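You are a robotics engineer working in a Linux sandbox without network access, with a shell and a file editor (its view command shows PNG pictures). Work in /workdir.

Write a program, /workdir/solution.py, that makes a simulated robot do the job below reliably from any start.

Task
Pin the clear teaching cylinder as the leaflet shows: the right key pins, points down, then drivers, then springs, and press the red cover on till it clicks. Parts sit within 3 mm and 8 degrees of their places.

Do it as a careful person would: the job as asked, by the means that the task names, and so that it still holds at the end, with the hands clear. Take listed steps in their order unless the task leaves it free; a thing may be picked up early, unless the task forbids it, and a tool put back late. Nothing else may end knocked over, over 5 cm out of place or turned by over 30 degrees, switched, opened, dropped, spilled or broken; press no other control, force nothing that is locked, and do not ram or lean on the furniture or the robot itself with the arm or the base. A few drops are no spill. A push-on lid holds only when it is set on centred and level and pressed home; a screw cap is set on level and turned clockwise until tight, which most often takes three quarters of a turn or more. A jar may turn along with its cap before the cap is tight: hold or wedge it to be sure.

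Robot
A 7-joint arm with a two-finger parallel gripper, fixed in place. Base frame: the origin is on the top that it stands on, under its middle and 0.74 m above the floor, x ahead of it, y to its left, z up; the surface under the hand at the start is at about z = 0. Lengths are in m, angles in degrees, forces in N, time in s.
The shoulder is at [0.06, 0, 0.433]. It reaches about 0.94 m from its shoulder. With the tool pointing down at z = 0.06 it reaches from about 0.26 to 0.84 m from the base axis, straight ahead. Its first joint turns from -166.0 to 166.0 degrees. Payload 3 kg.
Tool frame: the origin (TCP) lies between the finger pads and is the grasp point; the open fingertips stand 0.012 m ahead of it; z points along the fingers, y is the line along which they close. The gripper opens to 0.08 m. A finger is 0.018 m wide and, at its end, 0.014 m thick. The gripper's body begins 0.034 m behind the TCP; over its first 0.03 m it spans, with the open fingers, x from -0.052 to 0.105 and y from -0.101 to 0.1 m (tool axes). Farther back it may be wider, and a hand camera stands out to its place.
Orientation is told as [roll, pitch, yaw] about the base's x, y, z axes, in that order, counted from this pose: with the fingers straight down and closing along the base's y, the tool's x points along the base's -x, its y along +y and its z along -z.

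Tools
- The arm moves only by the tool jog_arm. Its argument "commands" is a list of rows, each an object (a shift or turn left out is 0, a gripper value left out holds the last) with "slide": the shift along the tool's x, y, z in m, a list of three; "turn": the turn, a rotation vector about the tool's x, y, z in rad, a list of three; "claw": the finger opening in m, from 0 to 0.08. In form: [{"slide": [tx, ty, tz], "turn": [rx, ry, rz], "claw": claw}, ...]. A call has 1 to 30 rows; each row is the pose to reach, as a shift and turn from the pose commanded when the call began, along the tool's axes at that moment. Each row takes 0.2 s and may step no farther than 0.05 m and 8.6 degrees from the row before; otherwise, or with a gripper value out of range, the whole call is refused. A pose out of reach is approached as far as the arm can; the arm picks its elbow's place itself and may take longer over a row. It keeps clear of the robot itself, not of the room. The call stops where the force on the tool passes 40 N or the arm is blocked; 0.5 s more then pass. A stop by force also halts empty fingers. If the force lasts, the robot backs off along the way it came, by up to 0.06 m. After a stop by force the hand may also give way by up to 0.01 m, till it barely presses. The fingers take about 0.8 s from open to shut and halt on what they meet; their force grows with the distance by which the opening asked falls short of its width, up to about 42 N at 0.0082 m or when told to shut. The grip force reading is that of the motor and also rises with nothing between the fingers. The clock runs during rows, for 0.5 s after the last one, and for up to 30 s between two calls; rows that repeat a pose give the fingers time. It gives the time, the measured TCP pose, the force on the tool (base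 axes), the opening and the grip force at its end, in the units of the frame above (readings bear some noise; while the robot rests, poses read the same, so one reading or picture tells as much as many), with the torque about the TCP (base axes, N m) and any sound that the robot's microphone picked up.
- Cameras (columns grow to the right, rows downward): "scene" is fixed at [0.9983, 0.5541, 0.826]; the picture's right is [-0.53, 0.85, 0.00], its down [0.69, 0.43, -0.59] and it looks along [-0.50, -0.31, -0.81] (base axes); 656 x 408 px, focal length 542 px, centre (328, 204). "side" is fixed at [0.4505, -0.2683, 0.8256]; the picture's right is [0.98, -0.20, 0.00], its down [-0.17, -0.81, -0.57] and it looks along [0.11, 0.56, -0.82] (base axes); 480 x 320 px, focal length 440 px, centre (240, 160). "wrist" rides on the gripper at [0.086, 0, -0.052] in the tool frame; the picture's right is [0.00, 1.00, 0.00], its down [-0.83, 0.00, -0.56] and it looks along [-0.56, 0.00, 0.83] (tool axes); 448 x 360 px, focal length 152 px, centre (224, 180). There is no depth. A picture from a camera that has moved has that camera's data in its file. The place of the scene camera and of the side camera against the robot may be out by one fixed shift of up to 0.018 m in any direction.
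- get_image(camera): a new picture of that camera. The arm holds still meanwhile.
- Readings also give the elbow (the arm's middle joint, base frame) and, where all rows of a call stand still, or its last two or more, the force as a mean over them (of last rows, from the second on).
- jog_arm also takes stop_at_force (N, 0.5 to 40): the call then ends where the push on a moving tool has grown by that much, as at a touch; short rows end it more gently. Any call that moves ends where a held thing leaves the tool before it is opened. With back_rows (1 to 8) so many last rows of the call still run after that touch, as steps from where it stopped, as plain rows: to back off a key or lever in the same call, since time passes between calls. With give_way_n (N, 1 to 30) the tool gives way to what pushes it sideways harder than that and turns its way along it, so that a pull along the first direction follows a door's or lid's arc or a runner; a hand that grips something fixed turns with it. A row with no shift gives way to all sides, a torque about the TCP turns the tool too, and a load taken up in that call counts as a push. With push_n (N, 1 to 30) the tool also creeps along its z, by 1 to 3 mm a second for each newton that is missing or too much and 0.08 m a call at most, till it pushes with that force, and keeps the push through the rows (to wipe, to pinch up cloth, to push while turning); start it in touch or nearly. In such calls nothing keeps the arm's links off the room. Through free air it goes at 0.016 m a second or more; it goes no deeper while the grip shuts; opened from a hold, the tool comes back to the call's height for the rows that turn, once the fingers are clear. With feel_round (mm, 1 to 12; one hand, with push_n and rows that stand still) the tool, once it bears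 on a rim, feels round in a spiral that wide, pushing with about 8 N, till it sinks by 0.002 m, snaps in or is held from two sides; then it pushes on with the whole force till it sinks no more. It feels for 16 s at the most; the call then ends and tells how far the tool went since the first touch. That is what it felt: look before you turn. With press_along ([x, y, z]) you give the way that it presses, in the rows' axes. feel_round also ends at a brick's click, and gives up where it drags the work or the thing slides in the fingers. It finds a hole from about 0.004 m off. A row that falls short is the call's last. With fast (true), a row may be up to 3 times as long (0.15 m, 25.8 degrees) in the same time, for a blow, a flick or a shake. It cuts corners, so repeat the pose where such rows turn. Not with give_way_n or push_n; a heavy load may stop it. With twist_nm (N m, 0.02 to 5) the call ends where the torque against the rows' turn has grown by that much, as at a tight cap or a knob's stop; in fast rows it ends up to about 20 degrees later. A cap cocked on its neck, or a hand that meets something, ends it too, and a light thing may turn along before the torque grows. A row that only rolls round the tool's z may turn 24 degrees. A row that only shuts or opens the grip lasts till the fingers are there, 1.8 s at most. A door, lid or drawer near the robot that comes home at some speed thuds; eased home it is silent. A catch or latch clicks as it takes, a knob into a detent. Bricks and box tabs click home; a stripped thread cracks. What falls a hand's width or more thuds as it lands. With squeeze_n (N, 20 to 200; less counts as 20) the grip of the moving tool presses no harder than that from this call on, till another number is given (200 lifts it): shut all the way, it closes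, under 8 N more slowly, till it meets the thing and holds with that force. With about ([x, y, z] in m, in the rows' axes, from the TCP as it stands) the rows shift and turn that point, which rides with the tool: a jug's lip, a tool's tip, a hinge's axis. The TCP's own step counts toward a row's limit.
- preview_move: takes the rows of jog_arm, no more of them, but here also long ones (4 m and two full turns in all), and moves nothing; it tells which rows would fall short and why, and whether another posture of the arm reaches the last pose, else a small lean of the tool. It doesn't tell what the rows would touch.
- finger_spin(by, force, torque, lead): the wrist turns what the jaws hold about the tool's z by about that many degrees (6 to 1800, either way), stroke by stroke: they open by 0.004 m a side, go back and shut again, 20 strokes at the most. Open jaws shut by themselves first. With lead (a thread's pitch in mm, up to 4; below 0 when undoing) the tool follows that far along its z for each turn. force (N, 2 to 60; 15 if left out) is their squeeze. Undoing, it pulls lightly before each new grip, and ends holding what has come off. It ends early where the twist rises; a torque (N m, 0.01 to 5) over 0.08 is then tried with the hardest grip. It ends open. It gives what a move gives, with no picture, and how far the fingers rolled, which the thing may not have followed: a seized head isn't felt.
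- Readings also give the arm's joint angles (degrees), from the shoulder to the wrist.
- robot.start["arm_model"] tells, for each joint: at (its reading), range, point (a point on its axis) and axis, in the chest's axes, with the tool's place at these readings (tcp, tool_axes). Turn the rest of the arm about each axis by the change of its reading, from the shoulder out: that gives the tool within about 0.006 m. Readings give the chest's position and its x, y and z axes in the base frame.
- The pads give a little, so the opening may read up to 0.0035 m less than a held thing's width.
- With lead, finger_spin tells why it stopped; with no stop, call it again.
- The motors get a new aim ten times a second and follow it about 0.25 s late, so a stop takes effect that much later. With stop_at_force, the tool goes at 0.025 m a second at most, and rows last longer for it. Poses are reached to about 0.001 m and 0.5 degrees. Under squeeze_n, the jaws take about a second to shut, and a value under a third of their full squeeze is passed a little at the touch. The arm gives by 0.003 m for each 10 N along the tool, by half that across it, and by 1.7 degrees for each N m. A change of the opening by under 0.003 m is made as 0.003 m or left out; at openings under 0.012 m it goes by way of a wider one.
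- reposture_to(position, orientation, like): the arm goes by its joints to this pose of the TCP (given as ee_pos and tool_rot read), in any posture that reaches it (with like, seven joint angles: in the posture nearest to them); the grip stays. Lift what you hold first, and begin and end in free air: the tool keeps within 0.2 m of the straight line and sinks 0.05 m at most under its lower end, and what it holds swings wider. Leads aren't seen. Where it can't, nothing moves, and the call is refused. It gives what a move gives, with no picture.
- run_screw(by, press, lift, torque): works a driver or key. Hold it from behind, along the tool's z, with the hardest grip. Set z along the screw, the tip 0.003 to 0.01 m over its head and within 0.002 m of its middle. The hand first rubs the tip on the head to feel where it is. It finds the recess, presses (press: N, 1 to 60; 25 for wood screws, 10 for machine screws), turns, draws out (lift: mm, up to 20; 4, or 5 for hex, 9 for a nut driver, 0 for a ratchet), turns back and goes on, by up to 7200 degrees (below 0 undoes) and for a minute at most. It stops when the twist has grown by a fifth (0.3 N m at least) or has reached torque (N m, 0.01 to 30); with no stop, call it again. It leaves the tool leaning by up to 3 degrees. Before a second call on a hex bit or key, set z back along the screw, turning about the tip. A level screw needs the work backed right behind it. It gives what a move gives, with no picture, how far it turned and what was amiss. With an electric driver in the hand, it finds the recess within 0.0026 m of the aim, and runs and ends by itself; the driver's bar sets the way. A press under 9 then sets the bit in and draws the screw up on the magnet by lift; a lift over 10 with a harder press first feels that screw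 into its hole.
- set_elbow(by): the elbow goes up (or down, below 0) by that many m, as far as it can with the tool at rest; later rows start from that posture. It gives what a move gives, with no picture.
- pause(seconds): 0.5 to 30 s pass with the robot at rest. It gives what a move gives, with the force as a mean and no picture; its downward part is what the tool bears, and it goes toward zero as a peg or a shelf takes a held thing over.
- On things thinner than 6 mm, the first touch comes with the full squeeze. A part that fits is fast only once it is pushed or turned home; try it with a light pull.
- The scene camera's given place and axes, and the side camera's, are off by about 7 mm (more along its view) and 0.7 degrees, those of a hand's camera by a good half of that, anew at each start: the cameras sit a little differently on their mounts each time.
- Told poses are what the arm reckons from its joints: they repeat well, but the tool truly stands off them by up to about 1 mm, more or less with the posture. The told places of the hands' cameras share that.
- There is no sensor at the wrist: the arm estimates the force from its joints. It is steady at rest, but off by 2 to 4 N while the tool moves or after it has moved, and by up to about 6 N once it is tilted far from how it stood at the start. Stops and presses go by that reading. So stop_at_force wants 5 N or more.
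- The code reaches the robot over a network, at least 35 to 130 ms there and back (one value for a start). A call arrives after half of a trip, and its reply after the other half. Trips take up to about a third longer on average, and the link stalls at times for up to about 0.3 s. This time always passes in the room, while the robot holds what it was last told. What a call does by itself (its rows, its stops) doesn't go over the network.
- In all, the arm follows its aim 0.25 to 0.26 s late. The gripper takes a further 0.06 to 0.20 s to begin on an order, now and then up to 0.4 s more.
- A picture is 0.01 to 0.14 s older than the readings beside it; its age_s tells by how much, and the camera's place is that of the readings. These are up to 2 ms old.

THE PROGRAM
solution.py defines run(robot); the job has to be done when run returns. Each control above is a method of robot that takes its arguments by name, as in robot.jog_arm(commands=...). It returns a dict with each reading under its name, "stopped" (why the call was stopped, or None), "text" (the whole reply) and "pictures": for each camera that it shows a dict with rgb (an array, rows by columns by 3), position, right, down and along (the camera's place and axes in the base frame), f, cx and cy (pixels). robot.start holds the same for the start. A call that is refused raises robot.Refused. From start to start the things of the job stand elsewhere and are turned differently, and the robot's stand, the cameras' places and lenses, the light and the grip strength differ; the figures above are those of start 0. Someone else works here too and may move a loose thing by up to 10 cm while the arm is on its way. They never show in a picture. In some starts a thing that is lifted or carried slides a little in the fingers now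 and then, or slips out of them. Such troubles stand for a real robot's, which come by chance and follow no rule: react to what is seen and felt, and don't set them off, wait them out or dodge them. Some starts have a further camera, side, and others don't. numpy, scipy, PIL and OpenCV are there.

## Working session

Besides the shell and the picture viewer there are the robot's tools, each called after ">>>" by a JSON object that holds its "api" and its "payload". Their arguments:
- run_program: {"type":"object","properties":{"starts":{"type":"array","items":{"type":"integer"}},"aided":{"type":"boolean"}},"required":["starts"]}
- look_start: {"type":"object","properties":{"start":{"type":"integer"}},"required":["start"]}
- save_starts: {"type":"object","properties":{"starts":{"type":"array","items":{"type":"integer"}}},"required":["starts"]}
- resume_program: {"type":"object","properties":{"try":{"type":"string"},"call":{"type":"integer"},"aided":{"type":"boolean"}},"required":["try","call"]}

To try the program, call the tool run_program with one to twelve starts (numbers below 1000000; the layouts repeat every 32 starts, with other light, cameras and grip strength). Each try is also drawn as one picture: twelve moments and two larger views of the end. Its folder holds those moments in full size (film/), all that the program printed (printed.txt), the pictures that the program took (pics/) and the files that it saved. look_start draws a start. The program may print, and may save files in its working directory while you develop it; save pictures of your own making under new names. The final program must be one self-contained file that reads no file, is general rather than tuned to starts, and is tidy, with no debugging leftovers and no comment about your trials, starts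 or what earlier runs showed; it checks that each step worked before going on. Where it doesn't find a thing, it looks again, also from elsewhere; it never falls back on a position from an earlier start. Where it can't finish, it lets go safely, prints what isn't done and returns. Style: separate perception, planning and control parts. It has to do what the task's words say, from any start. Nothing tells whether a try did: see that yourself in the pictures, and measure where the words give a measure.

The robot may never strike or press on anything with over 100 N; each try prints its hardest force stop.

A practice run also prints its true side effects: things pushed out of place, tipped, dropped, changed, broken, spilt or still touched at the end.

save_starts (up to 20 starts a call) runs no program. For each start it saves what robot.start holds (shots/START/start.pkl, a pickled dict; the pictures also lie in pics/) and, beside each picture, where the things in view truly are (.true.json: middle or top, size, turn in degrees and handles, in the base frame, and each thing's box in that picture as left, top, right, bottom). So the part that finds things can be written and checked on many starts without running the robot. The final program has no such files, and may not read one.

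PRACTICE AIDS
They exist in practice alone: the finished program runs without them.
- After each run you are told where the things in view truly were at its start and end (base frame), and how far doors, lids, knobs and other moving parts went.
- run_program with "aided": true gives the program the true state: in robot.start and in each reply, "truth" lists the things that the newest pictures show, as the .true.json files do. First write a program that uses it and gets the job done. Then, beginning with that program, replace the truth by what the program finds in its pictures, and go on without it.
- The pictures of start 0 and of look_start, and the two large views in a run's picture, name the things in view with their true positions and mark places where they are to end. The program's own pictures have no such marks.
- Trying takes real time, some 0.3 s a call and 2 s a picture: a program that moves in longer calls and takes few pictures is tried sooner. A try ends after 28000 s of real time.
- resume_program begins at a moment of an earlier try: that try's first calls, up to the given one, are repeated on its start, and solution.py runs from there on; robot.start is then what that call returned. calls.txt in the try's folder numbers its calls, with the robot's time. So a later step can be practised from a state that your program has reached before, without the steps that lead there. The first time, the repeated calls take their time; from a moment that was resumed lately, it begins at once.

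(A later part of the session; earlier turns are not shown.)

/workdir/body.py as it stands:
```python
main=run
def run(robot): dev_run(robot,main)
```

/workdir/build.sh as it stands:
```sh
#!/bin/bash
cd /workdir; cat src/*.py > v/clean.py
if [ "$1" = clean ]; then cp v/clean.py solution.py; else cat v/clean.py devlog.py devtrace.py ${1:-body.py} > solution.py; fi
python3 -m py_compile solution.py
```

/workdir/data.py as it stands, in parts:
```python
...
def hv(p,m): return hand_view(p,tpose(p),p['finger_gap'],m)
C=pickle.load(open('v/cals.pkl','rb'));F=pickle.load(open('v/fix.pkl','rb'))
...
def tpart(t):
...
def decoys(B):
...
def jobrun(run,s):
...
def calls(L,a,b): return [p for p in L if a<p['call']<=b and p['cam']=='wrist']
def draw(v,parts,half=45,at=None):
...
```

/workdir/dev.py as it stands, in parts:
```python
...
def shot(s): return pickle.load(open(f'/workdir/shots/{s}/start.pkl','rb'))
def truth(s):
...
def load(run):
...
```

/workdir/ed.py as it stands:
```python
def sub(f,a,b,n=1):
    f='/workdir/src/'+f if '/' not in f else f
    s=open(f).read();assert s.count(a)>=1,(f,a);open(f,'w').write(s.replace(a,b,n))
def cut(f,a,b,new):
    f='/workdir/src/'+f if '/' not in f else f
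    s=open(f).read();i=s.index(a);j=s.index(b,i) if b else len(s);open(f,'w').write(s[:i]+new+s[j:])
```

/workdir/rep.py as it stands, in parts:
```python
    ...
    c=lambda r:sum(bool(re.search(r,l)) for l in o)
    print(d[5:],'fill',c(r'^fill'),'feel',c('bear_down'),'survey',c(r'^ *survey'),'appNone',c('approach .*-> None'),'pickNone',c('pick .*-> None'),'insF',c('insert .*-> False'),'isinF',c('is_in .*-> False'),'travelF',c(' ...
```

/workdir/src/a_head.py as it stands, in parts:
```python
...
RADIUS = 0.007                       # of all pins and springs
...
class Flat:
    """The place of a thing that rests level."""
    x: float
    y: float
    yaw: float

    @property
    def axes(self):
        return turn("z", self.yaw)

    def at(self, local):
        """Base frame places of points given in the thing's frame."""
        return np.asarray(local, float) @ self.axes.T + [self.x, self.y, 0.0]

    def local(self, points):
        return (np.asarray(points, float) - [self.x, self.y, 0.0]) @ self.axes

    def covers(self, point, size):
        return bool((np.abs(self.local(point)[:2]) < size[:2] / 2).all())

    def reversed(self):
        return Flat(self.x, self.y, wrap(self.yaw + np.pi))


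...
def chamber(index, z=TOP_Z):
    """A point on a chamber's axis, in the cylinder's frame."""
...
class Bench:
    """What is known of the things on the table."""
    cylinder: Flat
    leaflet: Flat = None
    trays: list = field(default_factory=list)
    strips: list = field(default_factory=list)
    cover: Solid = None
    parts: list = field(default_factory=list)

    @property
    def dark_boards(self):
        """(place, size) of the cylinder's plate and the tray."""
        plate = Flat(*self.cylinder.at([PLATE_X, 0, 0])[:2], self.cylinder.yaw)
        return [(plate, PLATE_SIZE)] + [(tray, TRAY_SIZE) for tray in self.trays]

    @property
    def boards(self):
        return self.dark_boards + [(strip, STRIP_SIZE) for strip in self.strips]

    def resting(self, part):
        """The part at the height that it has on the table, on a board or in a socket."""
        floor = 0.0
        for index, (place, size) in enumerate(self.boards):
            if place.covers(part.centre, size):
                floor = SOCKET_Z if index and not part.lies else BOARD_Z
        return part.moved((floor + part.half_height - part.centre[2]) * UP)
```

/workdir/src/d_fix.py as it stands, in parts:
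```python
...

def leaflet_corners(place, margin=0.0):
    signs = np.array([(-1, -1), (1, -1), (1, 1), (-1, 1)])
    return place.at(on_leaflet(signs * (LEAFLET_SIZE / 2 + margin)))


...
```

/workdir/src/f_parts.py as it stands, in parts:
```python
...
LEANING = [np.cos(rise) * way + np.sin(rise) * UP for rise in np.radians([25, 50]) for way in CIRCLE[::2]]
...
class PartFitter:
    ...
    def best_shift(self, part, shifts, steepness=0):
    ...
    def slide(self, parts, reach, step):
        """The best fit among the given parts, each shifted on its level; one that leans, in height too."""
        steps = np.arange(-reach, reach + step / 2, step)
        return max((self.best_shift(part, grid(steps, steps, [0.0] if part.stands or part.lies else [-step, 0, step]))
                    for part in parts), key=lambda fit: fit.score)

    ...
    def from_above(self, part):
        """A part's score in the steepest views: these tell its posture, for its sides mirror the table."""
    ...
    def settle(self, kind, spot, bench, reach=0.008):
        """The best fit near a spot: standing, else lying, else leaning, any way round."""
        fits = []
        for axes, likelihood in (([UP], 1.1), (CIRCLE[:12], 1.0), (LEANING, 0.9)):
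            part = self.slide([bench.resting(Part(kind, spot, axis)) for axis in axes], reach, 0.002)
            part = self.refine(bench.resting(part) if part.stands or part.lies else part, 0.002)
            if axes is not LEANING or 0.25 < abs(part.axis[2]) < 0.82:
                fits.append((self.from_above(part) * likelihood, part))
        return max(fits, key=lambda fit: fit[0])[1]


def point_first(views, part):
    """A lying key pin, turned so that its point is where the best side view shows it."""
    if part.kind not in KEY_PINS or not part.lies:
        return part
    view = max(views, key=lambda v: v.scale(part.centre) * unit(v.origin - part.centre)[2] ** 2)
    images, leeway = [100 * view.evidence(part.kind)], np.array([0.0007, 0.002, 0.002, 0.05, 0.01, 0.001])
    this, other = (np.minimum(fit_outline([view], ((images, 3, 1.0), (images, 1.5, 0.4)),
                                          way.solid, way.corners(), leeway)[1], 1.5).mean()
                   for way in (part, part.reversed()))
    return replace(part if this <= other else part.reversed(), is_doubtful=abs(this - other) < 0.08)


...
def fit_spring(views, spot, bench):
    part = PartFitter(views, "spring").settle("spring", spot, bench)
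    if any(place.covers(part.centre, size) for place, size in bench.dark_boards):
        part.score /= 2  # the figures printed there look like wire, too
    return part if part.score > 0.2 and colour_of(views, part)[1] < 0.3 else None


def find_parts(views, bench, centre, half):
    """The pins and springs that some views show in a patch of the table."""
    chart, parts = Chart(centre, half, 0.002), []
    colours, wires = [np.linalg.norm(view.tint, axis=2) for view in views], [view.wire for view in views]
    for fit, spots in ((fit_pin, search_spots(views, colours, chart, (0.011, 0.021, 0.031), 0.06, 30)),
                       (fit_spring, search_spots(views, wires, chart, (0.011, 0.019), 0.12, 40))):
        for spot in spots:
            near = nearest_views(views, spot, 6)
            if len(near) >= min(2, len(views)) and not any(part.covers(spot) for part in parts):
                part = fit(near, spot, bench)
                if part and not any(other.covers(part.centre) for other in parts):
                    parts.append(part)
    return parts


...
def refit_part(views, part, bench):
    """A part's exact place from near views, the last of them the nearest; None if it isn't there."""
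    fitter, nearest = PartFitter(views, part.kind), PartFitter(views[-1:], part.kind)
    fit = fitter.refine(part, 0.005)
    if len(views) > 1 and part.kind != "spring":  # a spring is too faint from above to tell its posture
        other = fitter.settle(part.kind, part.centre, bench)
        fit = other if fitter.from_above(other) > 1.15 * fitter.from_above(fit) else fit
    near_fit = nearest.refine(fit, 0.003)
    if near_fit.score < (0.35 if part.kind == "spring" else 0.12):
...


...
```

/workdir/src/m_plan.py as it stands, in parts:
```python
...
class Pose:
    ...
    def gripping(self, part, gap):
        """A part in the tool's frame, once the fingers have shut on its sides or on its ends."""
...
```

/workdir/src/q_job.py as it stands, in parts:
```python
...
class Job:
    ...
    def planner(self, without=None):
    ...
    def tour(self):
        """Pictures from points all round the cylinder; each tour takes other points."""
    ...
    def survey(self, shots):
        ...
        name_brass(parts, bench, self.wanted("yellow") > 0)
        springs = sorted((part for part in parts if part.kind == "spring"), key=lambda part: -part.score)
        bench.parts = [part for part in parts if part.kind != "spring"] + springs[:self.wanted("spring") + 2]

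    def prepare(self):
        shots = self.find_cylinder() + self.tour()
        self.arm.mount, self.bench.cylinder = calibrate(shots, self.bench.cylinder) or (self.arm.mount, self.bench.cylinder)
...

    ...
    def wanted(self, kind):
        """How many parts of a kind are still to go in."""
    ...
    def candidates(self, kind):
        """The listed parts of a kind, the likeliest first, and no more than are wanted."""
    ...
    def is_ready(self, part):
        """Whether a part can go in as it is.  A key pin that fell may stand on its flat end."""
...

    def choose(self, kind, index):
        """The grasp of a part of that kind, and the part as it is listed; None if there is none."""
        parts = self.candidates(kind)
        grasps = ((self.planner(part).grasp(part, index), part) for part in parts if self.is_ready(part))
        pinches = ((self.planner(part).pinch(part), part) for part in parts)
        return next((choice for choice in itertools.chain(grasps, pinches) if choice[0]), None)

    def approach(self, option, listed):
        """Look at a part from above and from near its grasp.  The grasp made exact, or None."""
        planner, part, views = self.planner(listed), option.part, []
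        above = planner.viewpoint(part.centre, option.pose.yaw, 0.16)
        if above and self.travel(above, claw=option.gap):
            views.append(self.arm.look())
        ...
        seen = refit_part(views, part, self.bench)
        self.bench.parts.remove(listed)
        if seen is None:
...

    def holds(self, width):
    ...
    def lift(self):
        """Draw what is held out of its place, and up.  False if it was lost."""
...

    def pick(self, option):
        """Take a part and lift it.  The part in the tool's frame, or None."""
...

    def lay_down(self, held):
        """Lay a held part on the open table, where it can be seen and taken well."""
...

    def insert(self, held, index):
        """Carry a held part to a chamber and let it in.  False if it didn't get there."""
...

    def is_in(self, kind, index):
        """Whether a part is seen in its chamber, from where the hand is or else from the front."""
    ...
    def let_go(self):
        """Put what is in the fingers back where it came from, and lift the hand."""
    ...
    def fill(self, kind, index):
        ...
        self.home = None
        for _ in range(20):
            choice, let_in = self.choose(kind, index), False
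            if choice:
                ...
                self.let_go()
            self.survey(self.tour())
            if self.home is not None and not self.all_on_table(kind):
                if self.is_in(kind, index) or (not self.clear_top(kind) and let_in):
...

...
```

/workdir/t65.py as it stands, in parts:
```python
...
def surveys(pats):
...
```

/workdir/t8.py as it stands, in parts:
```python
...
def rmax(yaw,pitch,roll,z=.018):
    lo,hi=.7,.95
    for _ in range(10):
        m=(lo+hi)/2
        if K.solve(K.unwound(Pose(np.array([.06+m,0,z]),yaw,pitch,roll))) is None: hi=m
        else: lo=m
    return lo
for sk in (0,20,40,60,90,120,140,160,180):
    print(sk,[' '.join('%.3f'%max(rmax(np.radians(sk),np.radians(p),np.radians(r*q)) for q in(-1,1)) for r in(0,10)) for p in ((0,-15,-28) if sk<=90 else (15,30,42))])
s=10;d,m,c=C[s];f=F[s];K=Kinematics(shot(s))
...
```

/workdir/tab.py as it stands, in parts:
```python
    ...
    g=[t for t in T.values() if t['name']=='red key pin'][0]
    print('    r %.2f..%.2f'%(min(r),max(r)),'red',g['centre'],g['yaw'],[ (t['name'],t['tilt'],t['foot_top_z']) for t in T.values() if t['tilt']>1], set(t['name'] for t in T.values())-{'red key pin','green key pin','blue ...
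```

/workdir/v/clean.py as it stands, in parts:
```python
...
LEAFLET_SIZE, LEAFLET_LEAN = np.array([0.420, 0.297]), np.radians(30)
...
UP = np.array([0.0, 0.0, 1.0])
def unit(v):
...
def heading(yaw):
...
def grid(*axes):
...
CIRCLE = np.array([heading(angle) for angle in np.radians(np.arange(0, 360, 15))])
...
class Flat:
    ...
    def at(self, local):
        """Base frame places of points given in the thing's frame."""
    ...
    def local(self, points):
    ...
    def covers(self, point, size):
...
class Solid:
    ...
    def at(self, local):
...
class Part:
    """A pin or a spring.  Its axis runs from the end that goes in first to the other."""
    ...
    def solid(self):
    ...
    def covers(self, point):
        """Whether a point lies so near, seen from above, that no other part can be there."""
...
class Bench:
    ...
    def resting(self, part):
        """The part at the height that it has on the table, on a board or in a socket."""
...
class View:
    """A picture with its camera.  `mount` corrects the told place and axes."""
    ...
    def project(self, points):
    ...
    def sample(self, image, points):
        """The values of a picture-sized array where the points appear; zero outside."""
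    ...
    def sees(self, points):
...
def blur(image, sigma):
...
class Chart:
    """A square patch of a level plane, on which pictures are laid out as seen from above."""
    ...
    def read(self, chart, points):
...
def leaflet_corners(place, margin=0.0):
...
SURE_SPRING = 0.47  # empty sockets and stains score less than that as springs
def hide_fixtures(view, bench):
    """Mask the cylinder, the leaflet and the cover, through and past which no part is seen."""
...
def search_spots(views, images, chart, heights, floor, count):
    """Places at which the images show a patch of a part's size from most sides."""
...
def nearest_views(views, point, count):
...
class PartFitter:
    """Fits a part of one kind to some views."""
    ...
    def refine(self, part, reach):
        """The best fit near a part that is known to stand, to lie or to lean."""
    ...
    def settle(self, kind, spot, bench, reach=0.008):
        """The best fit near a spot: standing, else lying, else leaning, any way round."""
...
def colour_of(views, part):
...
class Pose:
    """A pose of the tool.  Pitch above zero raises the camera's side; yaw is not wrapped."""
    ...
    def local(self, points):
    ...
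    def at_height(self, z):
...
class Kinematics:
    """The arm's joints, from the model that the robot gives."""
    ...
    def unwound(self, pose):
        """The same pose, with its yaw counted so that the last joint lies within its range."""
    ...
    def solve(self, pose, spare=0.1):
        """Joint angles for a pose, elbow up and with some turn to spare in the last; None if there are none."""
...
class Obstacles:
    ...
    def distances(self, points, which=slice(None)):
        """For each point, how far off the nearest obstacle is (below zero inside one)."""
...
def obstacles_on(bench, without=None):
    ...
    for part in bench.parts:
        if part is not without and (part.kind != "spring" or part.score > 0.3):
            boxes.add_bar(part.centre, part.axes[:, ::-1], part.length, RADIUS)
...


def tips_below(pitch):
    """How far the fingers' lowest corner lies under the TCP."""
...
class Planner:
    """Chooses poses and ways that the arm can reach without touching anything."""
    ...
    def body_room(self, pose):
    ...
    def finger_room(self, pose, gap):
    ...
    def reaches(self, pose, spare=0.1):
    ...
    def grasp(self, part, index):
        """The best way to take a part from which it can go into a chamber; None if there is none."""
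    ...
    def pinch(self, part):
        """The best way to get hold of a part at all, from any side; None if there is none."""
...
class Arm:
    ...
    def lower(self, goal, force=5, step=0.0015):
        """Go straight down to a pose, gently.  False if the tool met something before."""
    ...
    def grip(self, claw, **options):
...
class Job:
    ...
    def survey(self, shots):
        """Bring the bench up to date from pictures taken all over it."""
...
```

```bash
cd /workdir && cat > t66.py <<'EOF'
from data import *
import re
B,L,m=jobrun('018',1);ims=[];n=0
for l in open('runs/018_start1/out.txt'):
    g=re.match(r' *tour #(\d+)-(\d+)',l)
    if g and int(g[1])>750 and n<4:
        n+=1
        V=[hide_fixtures(hv(p,m),B) for p in calls(L,int(g[1]),int(g[2]))]
        ch=Chart([B.cylinder.x,B.cylinder.y],.3,.002);o=[]
        for spot in search_spots(V,[v.wire for v in V],ch,(0.011,0.019),0.12,40):
            if any(p.covers(spot,s) for p,s in B.dark_boards):
                N=nearest_views(V,spot,6)
                if len(N)<2: continue
                p=PartFitter(N,'spring').settle('spring',spot,B)
                real=np.linalg.norm(p.centre-[.514,-.383,.018])<.012
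                o.append('%s%.2f%s'%('*'*int(real),p.score,'s' if p.stands else 'l' if p.lies else 'x'))
                if real or p.score>.5: ims.append(cv2.resize(draw(N[0],[p],half=25),(200,200)))
        q=Part('spring',np.array([.514,-.383,.017]),heading(np.radians(43)));N=nearest_views(V,q.centre,6)
        print(g[1],o,'true pose',round(PartFitter(N,'spring').refine(q,.002).score,2))
        ims+=[cv2.resize(draw(N[k],[q],half=25),(200,200)) for k in (0,2)]
ims=ims[:24]
while len(ims)%6: ims.append(ims[0]*0)
cv2.imwrite('v/ph.png',np.concatenate([np.concatenate(ims[i:i+6],1) for i in range(0,len(ims),6)])[...,::-1])
EOF
python3 t66.py
```

```text
756 ['0.28s', '0.25s', '*0.49l', '0.34x', '0.41l', '0.28s', '0.30x', '0.41l', '0.36s', '0.35s', '0.28s', '0.32s', '0.38l', '0.38x', '*0.44l', '0.37s', '0.38x', '0.30l'] true pose 0.49
865 ['0.32s', '0.28s', '*0.44l', '0.43l', '0.26s', '0.30x', '0.28x', '0.43l', '0.41l', '0.33s', '0.33l', '0.39l', '0.28l', '0.43l', '*0.44l', '0.31l', '*0.37l', '0.16l', '0.12l'] true pose 0.44
933 ['0.36l', '0.26s', '0.37l', '0.23s', '0.28s', '*0.32s', '*0.39l', '0.33l', '0.27l', '0.33l', '0.31x', '0.31l', '0.33l', '0.30l', '0.32l', '0.38x', '0.32l', '0.24x', '0.40x'] true pose 0.39
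983 ['0.33s', '0.30s', '0.30s', '0.36s', '0.32s', '0.40l', '0.28l', '0.31l', '0.36l', '0.39x', '*0.45l', '0.30l', '0.28l', '*0.45l', '0.32l', '0.39x', '0.28l', '0.38l', '0.36x', '*0.45l'] true pose 0.45
```

View /workdir/v/ph.png

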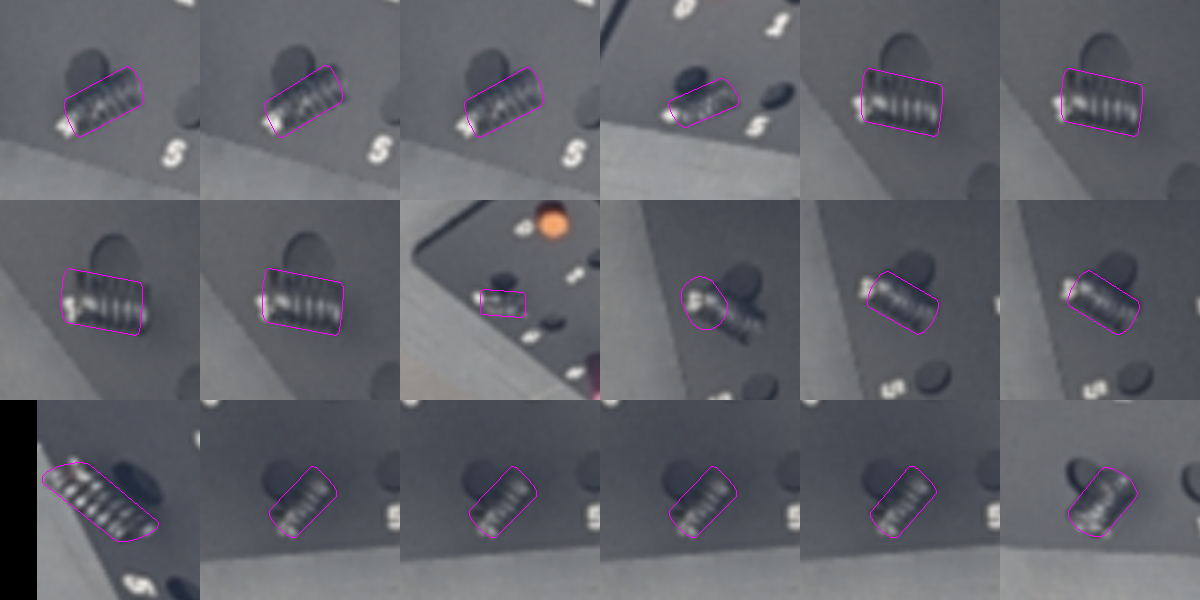

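```bash
cd /workdir && cat > t67.py <<'EOF'
from t65 import *
def items():
    B,L,m=jobrun('018',1);n=0
    for l in open('runs/018_start1/out.txt'):
        g=re.match(r' *tour #(\d+)-(\d+)',l)
        if g and int(g[1])>750 and n<5:
            n+=1;W=calls(L,int(g[1]),int(g[2]));T={}
            for p in W:
                for t in p['truth'] or []: T[t['name'],tuple(np.round(t['centre'],2))]=t
            yield '018_1#'+g[1],B,[hide_fixtures(hv(p,m),B) for p in W],list(T.values())
    for x in surveys(['018_start0','017*','015_start17']): yield x
    for s in (15,16,21,14):
        B,V,W=survey(s);yield str(s),B,[hide_fixtures(v,B) for v in V],truth(s)
out=[]
for name,B,V,T in items():
    ch=Chart([B.cylinder.x,B.cylinder.y],.46,.002);done=[tpart(t) for t in T if 'spring' not in t['name']]+decoys(B)
    for spot in search_spots(V,[v.wire for v in V],ch,(0.011,0.019),0.12,40):
        N=nearest_views(V,spot,6)
        if len(N)<2 or any(q.covers(spot) for q in done): continue
        p=PartFitter(N,'spring').settle('spring',spot,B)
        if p.score<.25 or colour_of(N,p)[1]>.3 or any(q.covers(p.centre) for q in done): continue
        real=any(np.linalg.norm(np.array(t['centre'])-p.centre)<.012 and t['name']=='pin spring' for t in T)
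        if not real or p.score>.38: done.append(p)
        crops=[]
        for v in N:
            x,y=v.project(p.centre).round().astype(int);cut=lambda im:np.pad(im,((40,40),(40,40))+((0,0),)*(im.ndim-2))[y:y+80,x:x+80]
            w=View.__new__(View);w.rgb=cut(v.rgb);w.free=cut(v.free);w.origin,w.axes,w.f=v.origin,v.axes,v.f;w.centre=v.centre-[x-40,y-40]
            if w.free.shape==(80,80): crops.append(dict(w.__dict__,wire=cut(v.wire)))
        out.append((name,real,any(q.covers(p.centre,s) for q,s in B.dark_boards),p.centre,p.axis,p.score,crops,B.resting(p).centre[2]-p.half_height))
    print(name,len(out),flush=True)
pickle.dump(out,open('v/springs.pkl','wb'))
EOF
timeout 578 python3 t67.py | tail -1
```

```text
017_20#11 170
```

```bash
cd /workdir && (nohup python3 t67.py > v/t67.txt 2>&1 &) ; cat > t68.py <<'EOF'
from data import *
import re
B,L,m=jobrun('018',0);q=Part('driver',np.array([.292,.393,.007]),heading(np.radians(8)));K=Kinematics(shot(0))
print(B.cylinder.local(q.centre),B.cylinder.local(leaflet_corners(B.leaflet)),B.leaflet.local(q.centre))
n=0;ims=[]
for l in open('runs/018_start0/out.txt'):
    g=re.match(r' *tour #(\d+)-(\d+)',l)
    if g and int(g[1])>440 and n<6:
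        n+=1;W=calls(L,int(g[1]),int(g[2]))
        V=[hide_fixtures(hv(p,m),B) for p in W];V0=[hv(p,m) for p in W]
        print(g[1],[int(v.sees(q.centre)[0]) for v in V0],[int(v.sees(q.centre)[0]) for v in V],len(nearest_views(V,q.centre,6)),[(B.cylinder.local(v.origin)*100).round().astype(int).tolist() for v in V])
        for v in nearest_views(V0,q.centre,2): ims.append(cv2.resize(draw(v,[q],half=60),(200,200)))
while len(ims)%6: ims.append(ims[0]*0)
cv2.imwrite('v/ph.png',np.concatenate([np.concatenate(ims[i:i+6],1) for i in range(0,len(ims),6)])[...,::-1])
EOF
python3 t68.py
```

```text
[-0.0802  0.1364  0.007 ] [[-0.1745  0.1348  0.    ]
 [ 0.2412  0.1947  0.    ]
 [ 0.2201  0.3417  0.2572]
 [-0.1957  0.2818  0.2572]] [-0.1165 -0.0119  0.007 ]
448 [0, 0, 0, 0, 1, 0, 0, 0] [0, 0, 0, 0, 1, 0, 0, 0] 0 [[8, -10, 25], [15, -4, 25], [12, 3, 25], [2, 7, 25], [-11, 6, 25], [-18, 0, 25], [-15, -7, 25], [-5, -11, 25]]
537 [0, 0, 0, 1, 1, 0, 0, 0] [0, 0, 0, 1, 1, 0, 0, 0] 0 [[21, -10, 25], [23, 1, 25], [10, 10, 25], [-10, 11, 25], [-26, 4, 25], [-27, -7, 25], [-15, -16, 25], [5, -18, 25]]
610 [0, 0, 1, 1, 1, 1, 0, 0] [0, 0, 1, 1, 0, 0, 0, 0] 0 [[19, -5, 25], [13, 4, 25], [-3, 8, 25], [-18, 4, 25], [-25, -4, 25], [-18, -13, 25], [-3, -17, 25], [13, -13, 25]]
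629 [1, 0, 1, 1, 0, 0, 0] [0, 0, 1, 0, 0, 0, 0] 0 [[25, 3, 25], [7, 11, 25], [-17, 9, 25], [-30, -13, 25], [-11, -22, 25], [12, -21, 25], [27, -10, 25]]
643 [0, 0, 0, 0, 1, 0, 0, 0] [0, 0, 0, 0, 1, 0, 0, 0] 0 [[8, -10, 25], [15, -4, 25], [12, 3, 25], [2, 7, 25], [-11, 6, 25], [-18, 0, 25], [-15, -7, 25], [-5, -11, 25]]
661 [0, 0, 0, 1, 1, 0, 0, 0] [0, 0, 0, 1, 1, 0, 0, 0] 0 [[21, -11, 25], [23, 1, 25], [10, 10, 25], [-10, 11, 25], [-26, 4, 25], [-27, -7, 25], [-15, -16, 25], [5, -18, 25]]
```

View /workdir/v/ph.png

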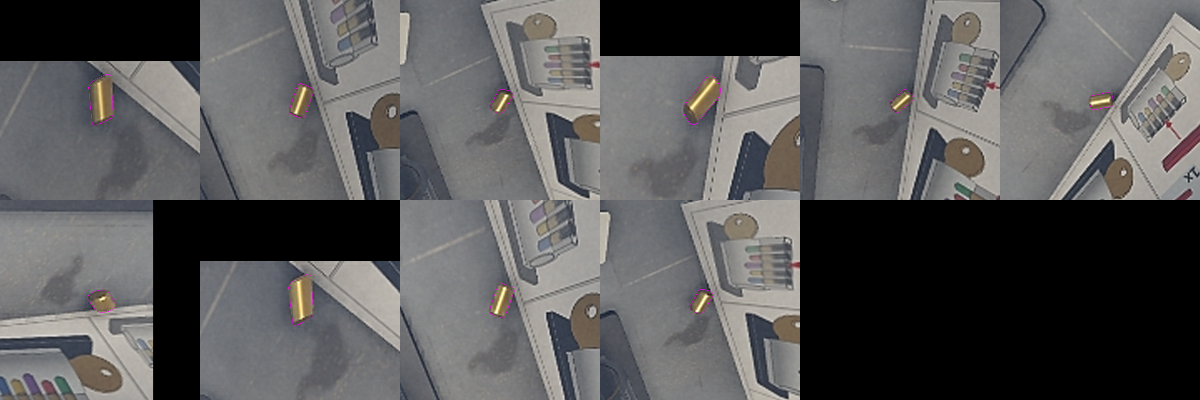

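```bash
cd /workdir && cat > t69.py <<'EOF'
from data import *
import time
B,L,m=jobrun('018',0);q=Part('driver',np.array([.2918,.3928,.007]),heading(np.radians(6)));K=Kinematics(shot(0));B.parts=[q]
P=Planner(K,B,q)
print(np.degrees(B.leaflet.yaw),P.obstacles.distances(q.centre[None]+[0,0,.003]))
t0=time.time();print(P.pinch(q),time.time()-t0)
for yaw in (53,233):
  for pitch in (0,-16,16,-33,33):
    pose=Pose(q.centre,np.radians(yaw+90),np.radians(pitch));pose=K.unwound(pose.at_height(.002+tips_below(pose.pitch)))
    print(yaw+90,pitch,'%.4f %.4f'%(P.finger_room(pose,.035),P.body_room(pose)),K.solve(pose) is not None,P.reaches(pose),P.reaches(pose.at_height(.18)))
EOF
python3 t69.py
```

```text
53.347606087887684 [0.01]
None 4.697487831115723
143 0 0.0013 -0.0082 True False True
143 -16 0.0012 -0.0181 True True True
143 16 0.0020 -0.0314 True True True
143 -33 0.0018 -0.0187 True True True
143 33 0.0020 -0.0607 True False True
323 0 0.0013 -0.0531 True False True
323 -16 0.0020 -0.0619 True False False
323 16 0.0012 -0.0236 True True True
323 -33 0.0020 -0.0590 True False False
323 33 0.0018 -0.0138 True True True
```

```bash
cd /workdir && cat > e1.py <<'EOF'
from ed import *
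sub('d_fix.py','''def leaflet_corners(place, margin=0.0):
''','''def leaflet_corners(place, margin=0.0):
    """The sheet's corners, with a margin on all sides but the lower."""
''')
sub('d_fix.py','signs * (LEAFLET_SIZE / 2 + margin)))','signs * (LEAFLET_SIZE / 2 + margin) + [0, margin]))')
EOF
python3 e1.py; sleep 500; cat v/t67.txt | tail -3
```

```text
017_2#12 144
017_2#252 158
017_20#11 170
```

```bash
cd /workdir && sleep 240; cat v/t67.txt; ps aux | grep t67 | head -3
```

```text
018_1#756 19
018_1#865 36
018_1#933 53
018_1#983 73
018_1#1042 90
015_17#12 102
015_17#161 119
015_17#205 134
017_2#12 144
017_2#252 158
017_20#11 170
agent     6243  0.0  0.0   4320  2664 ?        S    13:47   0:00 grep t67
```

```bash
cd /workdir && sed -i 's/\[y:y+80,x:x+80\]/[y:y+80,x:x+80].copy()/' t67.py && timeout 575 python3 t67.py | tail -2
```

```text
21 516
14 534
```

```bash
cd /workdir && cat > t70.py <<'EOF'
from data import *
D=[]
for name,real,dark,c,ax,sc,crops,floor in pickle.load(open('v/springs.pkl','rb')):
    V=[]
    for d in crops:
        w=View.__new__(View);w.__dict__.update(d);V.append(w)
    D.append((name,real,dark,Part('spring',c,ax,sc),V,floor))
def post(p): return 's' if p.stands else 'l' if p.lies else 'x'
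def thin(V,p):
    pts=p.solid.at(np.array([[np.r_[r*CIRCLE[::3]+z*UP] for r in(.002,.004)] for z in(-.008,-.003,.003,.008)]).reshape(4,-1,3))
    return np.mean([v.sample(v.wire,pts).mean(1) for v in V[:3]],0).min()
def flatness(V,p,floor):
    "1 - agreement of the views on the floor plane"
    pts=np.r_[p.centre[:2],floor]+grid(np.arange(-.013,.0131,.001),np.arange(-.013,.0131,.001),[0.])
    best=[]
    for dz in (0,-.005) if floor<.008 and floor>.002 else (0,):
        pass
    z=.008 if floor>.002 else 0.
    pts[:,2]=z;P=[]
    for v in V[:4]:
        a=blur(np.log(v.sample(v.grey,pts)+10).reshape(27,27),1.0).ravel();P.append(unit(a-a.mean()))
    P=np.array(P);C=P@P.T
    return 1-np.median(C[np.triu_indices(len(P),1)])
if __name__=='__main__':
  from collections import defaultdict
  G=defaultdict(list)
  for name,real,dark,p,V,floor in D:
    if len(V)>1: G[real,dark,post(p)].append((p.score,thin(V,p),flatness(V,p,floor)))
  for k in sorted(G):
    x=np.array(G[k]);print(k,len(x),*[np.quantile(c,[0,.1,.5,.9,1]).round(2) for c in x.T])
EOF
python3 t70.py
```

```text
(False, False, 'l') 36 [0.25 0.26 0.33 0.46 0.48] [0.33 0.4  0.55 0.86 0.9 ] [0.   0.02 0.23 0.99 1.49]
(False, False, 's') 61 [0.26 0.26 0.32 0.39 0.46] [0.22 0.28 0.42 0.61 0.67] [0.02 0.07 0.23 0.5  0.85]
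(False, False, 'x') 54 [0.25 0.26 0.34 0.43 0.5 ] [0.03 0.23 0.54 0.78 0.93] [0.02 0.08 0.46 0.97 1.28]
(False, True, 'l') 93 [0.25 0.28 0.35 0.42 0.49] [0.   0.26 0.55 0.9  0.98] [0.05 0.12 0.35 0.72 0.95]
(False, True, 's') 94 [0.26 0.26 0.31 0.36 0.41] [0.11 0.29 0.61 0.85 0.96] [0.13 0.16 0.3  0.71 0.94]
(False, True, 'x') 62 [0.25 0.28 0.34 0.43 0.54] [0.21 0.29 0.43 0.72 0.97] [0.06 0.25 0.48 0.73 1.04]
(True, False, 'l') 3 [0.62 0.63 0.68 0.75 0.76] [0.72 0.76 0.93 0.98 1.  ] [0.35 0.37 0.47 0.82 0.91]
(True, False, 's') 125 [0.37 0.48 0.58 0.66 0.7 ] [0.5  0.67 0.92 0.99 1.  ] [0.28 0.42 0.62 0.85 1.23]
(True, True, 'l') 5 [0.39 0.41 0.45 0.49 0.49] [0.76 0.78 0.81 0.9  0.95] [0.32 0.37 0.47 0.65 0.68]
(True, True, 's') 1 [0.32 0.32 0.32 0.32 0.32] [0.8 0.8 0.8 0.8 0.8] [0.35 0.35 0.35 0.35 0.35]
```

```bash
cd /workdir && cat > e1.py <<'EOF'
from ed import *
cut('f_parts.py','''        fits = []
        for axes, likelihood''','''def point_first''','''        fits = []
        for axes in ([UP], CIRCLE[:12], LEANING):
            part = self.slide([bench.resting(Part(kind, spot, axis)) for axis in axes], reach, 0.002)
            fits.append(self.refine(part if axes is LEANING else bench.resting(part), 0.002))
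        standing, lying, leaning = map(self.from_above, fits)
        if leaning > max(1.3 * standing, 1.1 * lying) and 0.25 < fits[2].axis[2] < 0.82:
            return fits[2]
        return fits[1] if lying > 1.1 * standing else fits[0]


''')
cut('f_parts.py','''    if any(place.covers(part.centre, size) for place, size in bench.dark_boards):''','''def find_parts''','''    if any(place.covers(part.centre, size) for place, size in bench.dark_boards) or part.leans:
        part.score *= 0.75  # printed figures and empty sockets look like these, too
    return part if part.score > 0.22 and colour_of(views, part)[1] < 0.3 else None


''')
sub('f_parts.py','fit = other if fitter.from_above(other) > 1.15 * fitter.from_above(fit) else fit','fit = other if part.leans or fitter.from_above(other) > 1.15 * fitter.from_above(fit) else fit')
sub('f_parts.py','''        return max((self.best_shift(part, grid(steps, steps, [0.0] if part.stands or part.lies else [-step, 0, step]))
''','''        return max((self.best_shift(part, grid(steps, steps, [-step, 0.0, step] if part.leans else [0.0]))
''')
sub('a_head.py','''    @property
    def half_height''','''    @property
    def leans(self):
        return not self.stands and not self.lies

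    @property
    def half_height''')
sub('a_head.py','''    parts: list = field(default_factory=list)
''','''    parts: list = field(default_factory=list)
    guesses: list = field(default_factory=list)  # what else looks a bit like a spring

    def forget(self, part):
        (self.parts if part in self.parts else self.guesses).remove(part)
''')
sub('m_plan.py','''if part is not without and (part.kind != "spring" or part.score > 0.3):''','''if part is not without:''')
cut('q_job.py','''        springs = sorted(''','''    def prepare''','''        springs = sorted((part for part in parts if part.kind == "spring"), key=lambda part: -part.score)
        bench.parts = [part for part in parts if part.kind != "spring"] + springs[:self.wanted("spring")]
        bench.guesses = springs[self.wanted("spring"):][:10]

''')
cut('q_job.py','''    def choose(''','''    def approach(''','''    def choose(self, kind, index):
        """The grasp of a part of that kind, and the part as it is listed; None if there is none."""
        guesses = self.bench.guesses if kind == "spring" else []
        for parts in [self.candidates(kind)] + [[guess] for guess in guesses]:
            grasps = ((self.planner(part).grasp(part, index), part) for part in parts if self.is_ready(part))
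            pinches = ((self.planner(part).pinch(part), part) for part in parts)
            for option, part in itertools.chain(grasps, pinches):
                if option:
                    return option, part
        return None

''')
sub('q_job.py','self.bench.parts.remove(listed)','self.bench.forget(listed)')
cut('q_job.py','''    def pick(self''','''    def lay_down''','''    def take(self, option):
        """Shut the fingers on a part.  The part in the tool's frame, or None."""
        arm = self.arm
        if self.home is None:
            self.home = option.part.centre
        self.taken_from = option
        if not arm.lower(option.pose, force=8, step=0.004) and arm.pose.p[2] > option.pose.p[2] + 0.002:
            return None
        arm.grip(0.0, squeeze_n=25 if option.part.stands else 35)
        is_held = arm.gap > RADIUS if option.is_pinch else self.holds(2 * RADIUS)
        return arm.pose.gripping(option.part, arm.gap) if is_held else None

''')
sub('q_job.py','''    def insert(self''','''    def fetch(self, kind, index):
        """Lift a part so that it can go into a chamber.  The part in the tool's frame, or None."""
        for _ in range(16):
            choice = self.choose(kind, index)
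            if choice is None:
                return None
            option = self.approach(*choice)
            if option is None:
                continue
            held = self.take(option)
            if held is None and self.arm.gap < RADIUS:  # nothing was there
                self.let_go()
            elif held is None or not self.lift():
                return None
            elif not option.is_pinch:
                return held
            elif not self.lay_down(held):
                return None
        return None

    def insert(self''')
cut('q_job.py','''        for _ in range(20):
            choice, let_in''','''            self.survey(self.tour())
            if self.home is not None''','''        for _ in range(10):
            held = self.fetch(kind, index)
            let_in = held and self.insert(held, index)
            if let_in and self.is_in(kind, index):
                return
            self.let_go()
''')
EOF
python3 e1.py; cat > t71.py <<'EOF'
from t65 import *
for run,s,ns in (('016',1,(46,62,79,96)),('018',1,(46,173,118)),('018',0,(214,448,537,610)),):
    B,L,m=jobrun(run,s);tours=[(int(a),int(b)) for a,b in re.findall(r'tour #(\d+)-(\d+)',open(f'runs/{run}_start{s}/out.txt').read())]
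    for n in ns:
        a,b=min(tours,key=lambda t:abs(t[0]-n));V=[hide_fixtures(hv(p,m),B) for p in calls(L,a,b)]
        P=find_parts(V,B,[B.cylinder.x,B.cylinder.y],.46)
        print(run,s,a,[(p.kind,(p.centre*1e3).round().tolist(),round(np.degrees(np.arcsin(p.axis[2]))),round(p.score,2),round(p.yellowness)) for p in P if p.kind!='spring' and not p.stands],[round(p.score,2) for p in sorted(P,key=lambda p:-p.score) if p.kind=='spring'][:9],flush=True)
EOF
python3 t71.py; python3 t62.py
```

```text
016 1 46 [('green', [601.0, -276.0, 7.0], 0, 0.64, 0), ('driver', [571.0, -326.0, 18.0], 40, 0.61, 71)] [0.68, 0.66, 0.65, 0.59, 0.56, 0.31, 0.28, 0.27, 0.27]
016 1 62 [('green', [601.0, -277.0, 7.0], 0, 0.64, 0), ('driver', [572.0, -327.0, 18.0], 47, 0.63, 70)] [0.69, 0.67, 0.65, 0.55, 0.54, 0.3, 0.28, 0.27, 0.26]
016 1 79 [('green', [601.0, -277.0, 7.0], 0, 0.62, 0), ('driver', [572.0, -326.0, 18.0], 45, 0.6, 72)] [0.68, 0.64, 0.63, 0.58, 0.57, 0.33, 0.29, 0.27, 0.26]
016 1 96 [('green', [601.0, -277.0, 7.0], 0, 0.64, 0), ('driver', [572.0, -326.0, 18.0], 42, 0.62, 69)] [0.66, 0.62, 0.61, 0.6, 0.58, 0.3, 0.29, 0.29, 0.28]
018 1 46 [('yellow', [568.0, -321.0, 20.0], 50, 0.42, 95), ('green', [641.0, -283.0, 7.0], 0, 0.64, 0)] [0.65, 0.63, 0.6, 0.56, 0.51, 0.48, 0.34, 0.32, 0.31]
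018 1 173 [('yellow', [576.0, -324.0, 20.0], 61, 0.42, 89), ('purple', [543.0, -288.0, 7.0], 0, 0.57, 0)] [0.66, 0.65, 0.64, 0.58, 0.57, 0.57, 0.33, 0.32, 0.28]
018 1 118 [('red', [419.0, -428.0, 7.0], 0, 0.69, 0)] [0.65, 0.65, 0.64, 0.58, 0.55, 0.3, 0.29, 0.28, 0.28]
018 0 214 [('yellow', [529.0, 285.0, 20.0], 62, 0.5, 97), ('purple', [487.0, 244.0, 17.0], 0, 0.41, 0)] [0.67, 0.63, 0.57, 0.54, 0.54, 0.45, 0.38, 0.37, 0.36]
018 0 448 [] [0.65, 0.65, 0.58, 0.53, 0.5, 0.42, 0.4, 0.39, 0.38]
018 0 537 [('driver', [292.0, 394.0, 7.0], 0, 0.57, 62), ('driver', [475.0, 284.0, 7.0], 0, 0.56, 58)] [0.67, 0.62, 0.56, 0.54, 0.53, 0.47, 0.44, 0.43, 0.38]
018 0 610 [('driver', [292.0, 393.0, 7.0], 0, 0.59, 58)] [0.7, 0.64, 0.62, 0.54, 0.5, 0.37, 0.34, 0.34, 0.34]
0 016_0#104 red 39 50 [-0.4 -0.6  2.7]
0 016_0#464 yellow 180 0 [ 3.6  4.7 -7.5]
0 016_0#471 yellow 180 0 [ 4.   3.4 -7.5]
0 017_9#79 yellow 0 0 [ 0.6  2.8 -0.5]
[0.21 0.21 0.21 0.21 0.23 0.23 0.25 0.25 0.25 0.26 0.26 0.26]
0 {'key sock': (29, [-1.23, 0.02], [0.6, 0.46]), 'key': (16, [-0.43, 0.05], [0.62, 0.41]), 'driver': (45, [-0.18, -0.07], [0.47, 0.35]), 'spring': (39, [-0.11, 0.02], [0.71, 0.44])}Traceback (most recent call last):
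  File "/workdir/e1.py", line 38, in <module>
    sub('m_plan.py','''if part is not without and (part.kind != "spring" or part.score > 0.3):''','''if part is not without:''')
    ~~~^^^^^^^^^^^^^^^^^^^^^^^^^^^^^^^^^^^^^^^^^^^^^^^^^^^^^^^^^^^^^^^^^^^^^^^^^^^^^^^^^^^^^^^^^^^^^^^^^^^^^^^^^^^^^^^^^^^^^^^^^
  File "/workdir/ed.py", line 3, in sub
    s=open(f).read();assert s.count(a)>=1,(f,a);open(f,'w').write(s.replace(a,b,n))
                            ^^^^^^^^^^^^^
AssertionError: ('/workdir/src/m_plan.py', 'if part is not without and (part.kind != "spring" or part.score > 0.3):')
```

```bash
cd /workdir && python3 - <<'EOF'
s=open('e1.py').read()
i=s.index("sub('m_plan.py'")
s="from ed import *\n"+s[i:].replace("sub('m_plan.py'","sub('n_plan.py'")
s=s.replace('''        bench.parts = [part for part in parts if part.kind != "spring"] + springs[:self.wanted("spring")]
        bench.guesses = springs[self.wanted("spring"):][:10]
''','''        count = max(self.wanted("spring"), sum(spring.score > SURE_SPRING for spring in springs))
        bench.parts = [part for part in parts if part.kind != "spring"] + springs[:count]
        bench.guesses = springs[count:count + 10]
''')
open('e2.py','w').write(s)
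EOF
grep -n "part is not without" src/*.py; python3 e2.py; sed -n '/def wanted/,/def insert/p;/def fill/,/The cover/p' src/q_job.py
```

```text
src/n_plan.py:20:        if part is not without and (part.kind != "spring" or part.score > 0.3):
    def wanted(self, kind):
        """How many parts of a kind are still to go in."""
        return sum(step[0] == kind for step in self.steps)

    def candidates(self, kind):
        """The listed parts of a kind, the likeliest first, and no more than are wanted."""
        parts = sorted((part for part in self.bench.parts if part.kind == kind), key=lambda part: -part.score)
        return parts[:self.wanted(kind)]

    def is_ready(self, part):
        """Whether a part can go in as it is.  A key pin that fell may stand on its flat end."""
        if part.stands:
            return part.kind not in KEY_PINS or self.home is None or np.linalg.norm(part.centre - self.home) < 0.004
        return part.lies and not part.is_doubtful

    def choose(self, kind, index):
        """The grasp of a part of that kind, and the part as it is listed; None if there is none."""
        guesses = self.bench.guesses if kind == "spring" else []
        for parts in [self.candidates(kind)] + [[guess] for guess in guesses]:
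            grasps = ((self.planner(part).grasp(part, index), part) for part in parts if self.is_ready(part))
            pinches = ((self.planner(part).pinch(part), part) for part in parts)
            for option, part in itertools.chain(grasps, pinches):
                if option:
                    return option, part
        return None

    def approach(self, option, listed):
        """Look at a part from above and from near its grasp.  The grasp made exact, or None."""
        planner, part, views = self.planner(listed), option.part, []
        above = planner.viewpoint(part.centre, option.pose.yaw, 0.16)
        if above and self.travel(above, claw=option.gap):
            views.append(self.arm.look())
        if not self.travel(option.pose.moved(APPROACH * UP), claw=option.gap):
            return None
        if planner.in_sight(option.pose, part) or not views:
            views.append(self.arm.look())
        seen = refit_part(views, part, self.bench)
        self.bench.forget(listed)
        if seen is None:
            return None
        exact = option.following(seen)
        is_as_planned = abs(seen.axis @ part.axis) > 0.95 if option.is_pinch else (
            seen.axis @ part.axis > 0.98 and self.is_ready(seen))
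        if (not is_as_planned or np.linalg.norm(seen.centre - part.centre) > 0.004
                or planner.finger_room(exact.pose, exact.gap) < 0.0):
            self.bench.parts.append(seen)
            return None
        return exact

    def holds(self, width):
        return -0.0035 < self.arm.gap - width < 0.0015

    def lift(self):
        """Draw what is held out of its place, and up.  False if it was lost."""
        return self.arm.move(self.arm.pose.moved(0.015 * UP), self.arm.pose.at_height(TRAVEL_Z))

    def release(self, gap):
        self.arm.grip(gap)
        self.taken_from = None
        self.rise()

    def take(self, option):
        """Shut the fingers on a part.  The part in the tool's frame, or None."""
        arm = self.arm
        if self.home is None:
            self.home = option.part.centre
        self.taken_from = option
        if not arm.lower(option.pose, force=8, step=0.004) and arm.pose.p[2] > option.pose.p[2] + 0.002:
            return None
        arm.grip(0.0, squeeze_n=25 if option.part.stands else 35)
        is_held = arm.gap > RADIUS if option.is_pinch else self.holds(2 * RADIUS)
        return arm.pose.gripping(option.part, arm.gap) if is_held else None

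    def lay_down(self, held):
        """Lay a held part on the open table, where it can be seen and taken well."""
        plan = self.planner().lay_down(held, self.arm.pose)
        if plan and self.travel(plan[0].moved(APPROACH * UP)):
            self.arm.lower(plan[0], force=6, step=0.003)
            self.release(self.arm.gap + 0.008)
            self.bench.parts.append(plan[1])
            return True
        return False

    def fetch(self, kind, index):
        """Lift a part so that it can go into a chamber.  The part in the tool's frame, or None."""
        for _ in range(16):
            choice = self.choose(kind, index)
            if choice is None:
                return None
            option = self.approach(*choice)
            if option is None:
                continue
            held = self.take(option)
            if held is None and self.arm.gap < RADIUS:  # nothing was there
                self.let_go()
            elif held is None or not self.lift():
                return None
            elif not option.is_pinch:
                return held
            elif not self.lay_down(held):
                return None
        return None

    def insert(self, held, index):
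    def fill(self, kind, index):
        """Get one part into a chamber."""
        self.home = None
        for _ in range(10):
            held = self.fetch(kind, index)
            let_in = held and self.insert(held, index)
            if let_in and self.is_in(kind, index):
                return
            self.let_go()
            self.survey(self.tour())
            if self.home is not None and not self.all_on_table(kind):
                if self.is_in(kind, index) or (not self.clear_top(kind) and let_in):
                    return
        raise GaveUp(f"no {kind} could be put into chamber {index + 1}")

    # ---- The cover ----
```

```bash
cd /workdir && cat > e1.py <<'EOF'
from ed import *
sub('q_job.py','''        if self.home is None:
            self.home = option.part.centre
        self.taken_from = option
''','''        self.taken_from = option
''')
sub('q_job.py','''        is_held = arm.gap > RADIUS if option.is_pinch else self.holds(2 * RADIUS)
        return arm.pose.gripping(option.part, arm.gap) if is_held else None
''','''        if not (arm.gap > RADIUS if option.is_pinch else self.holds(2 * RADIUS)):
            return None
        if self.home is None:
            self.home = option.part.centre
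        return arm.pose.gripping(option.part, arm.gap)
''')
sub('/workdir/rep.py',"c('pick .*-> None')","c('take .*-> None')")
EOF
python3 e1.py; ./build.sh body.py
```

```text
(no output)
```

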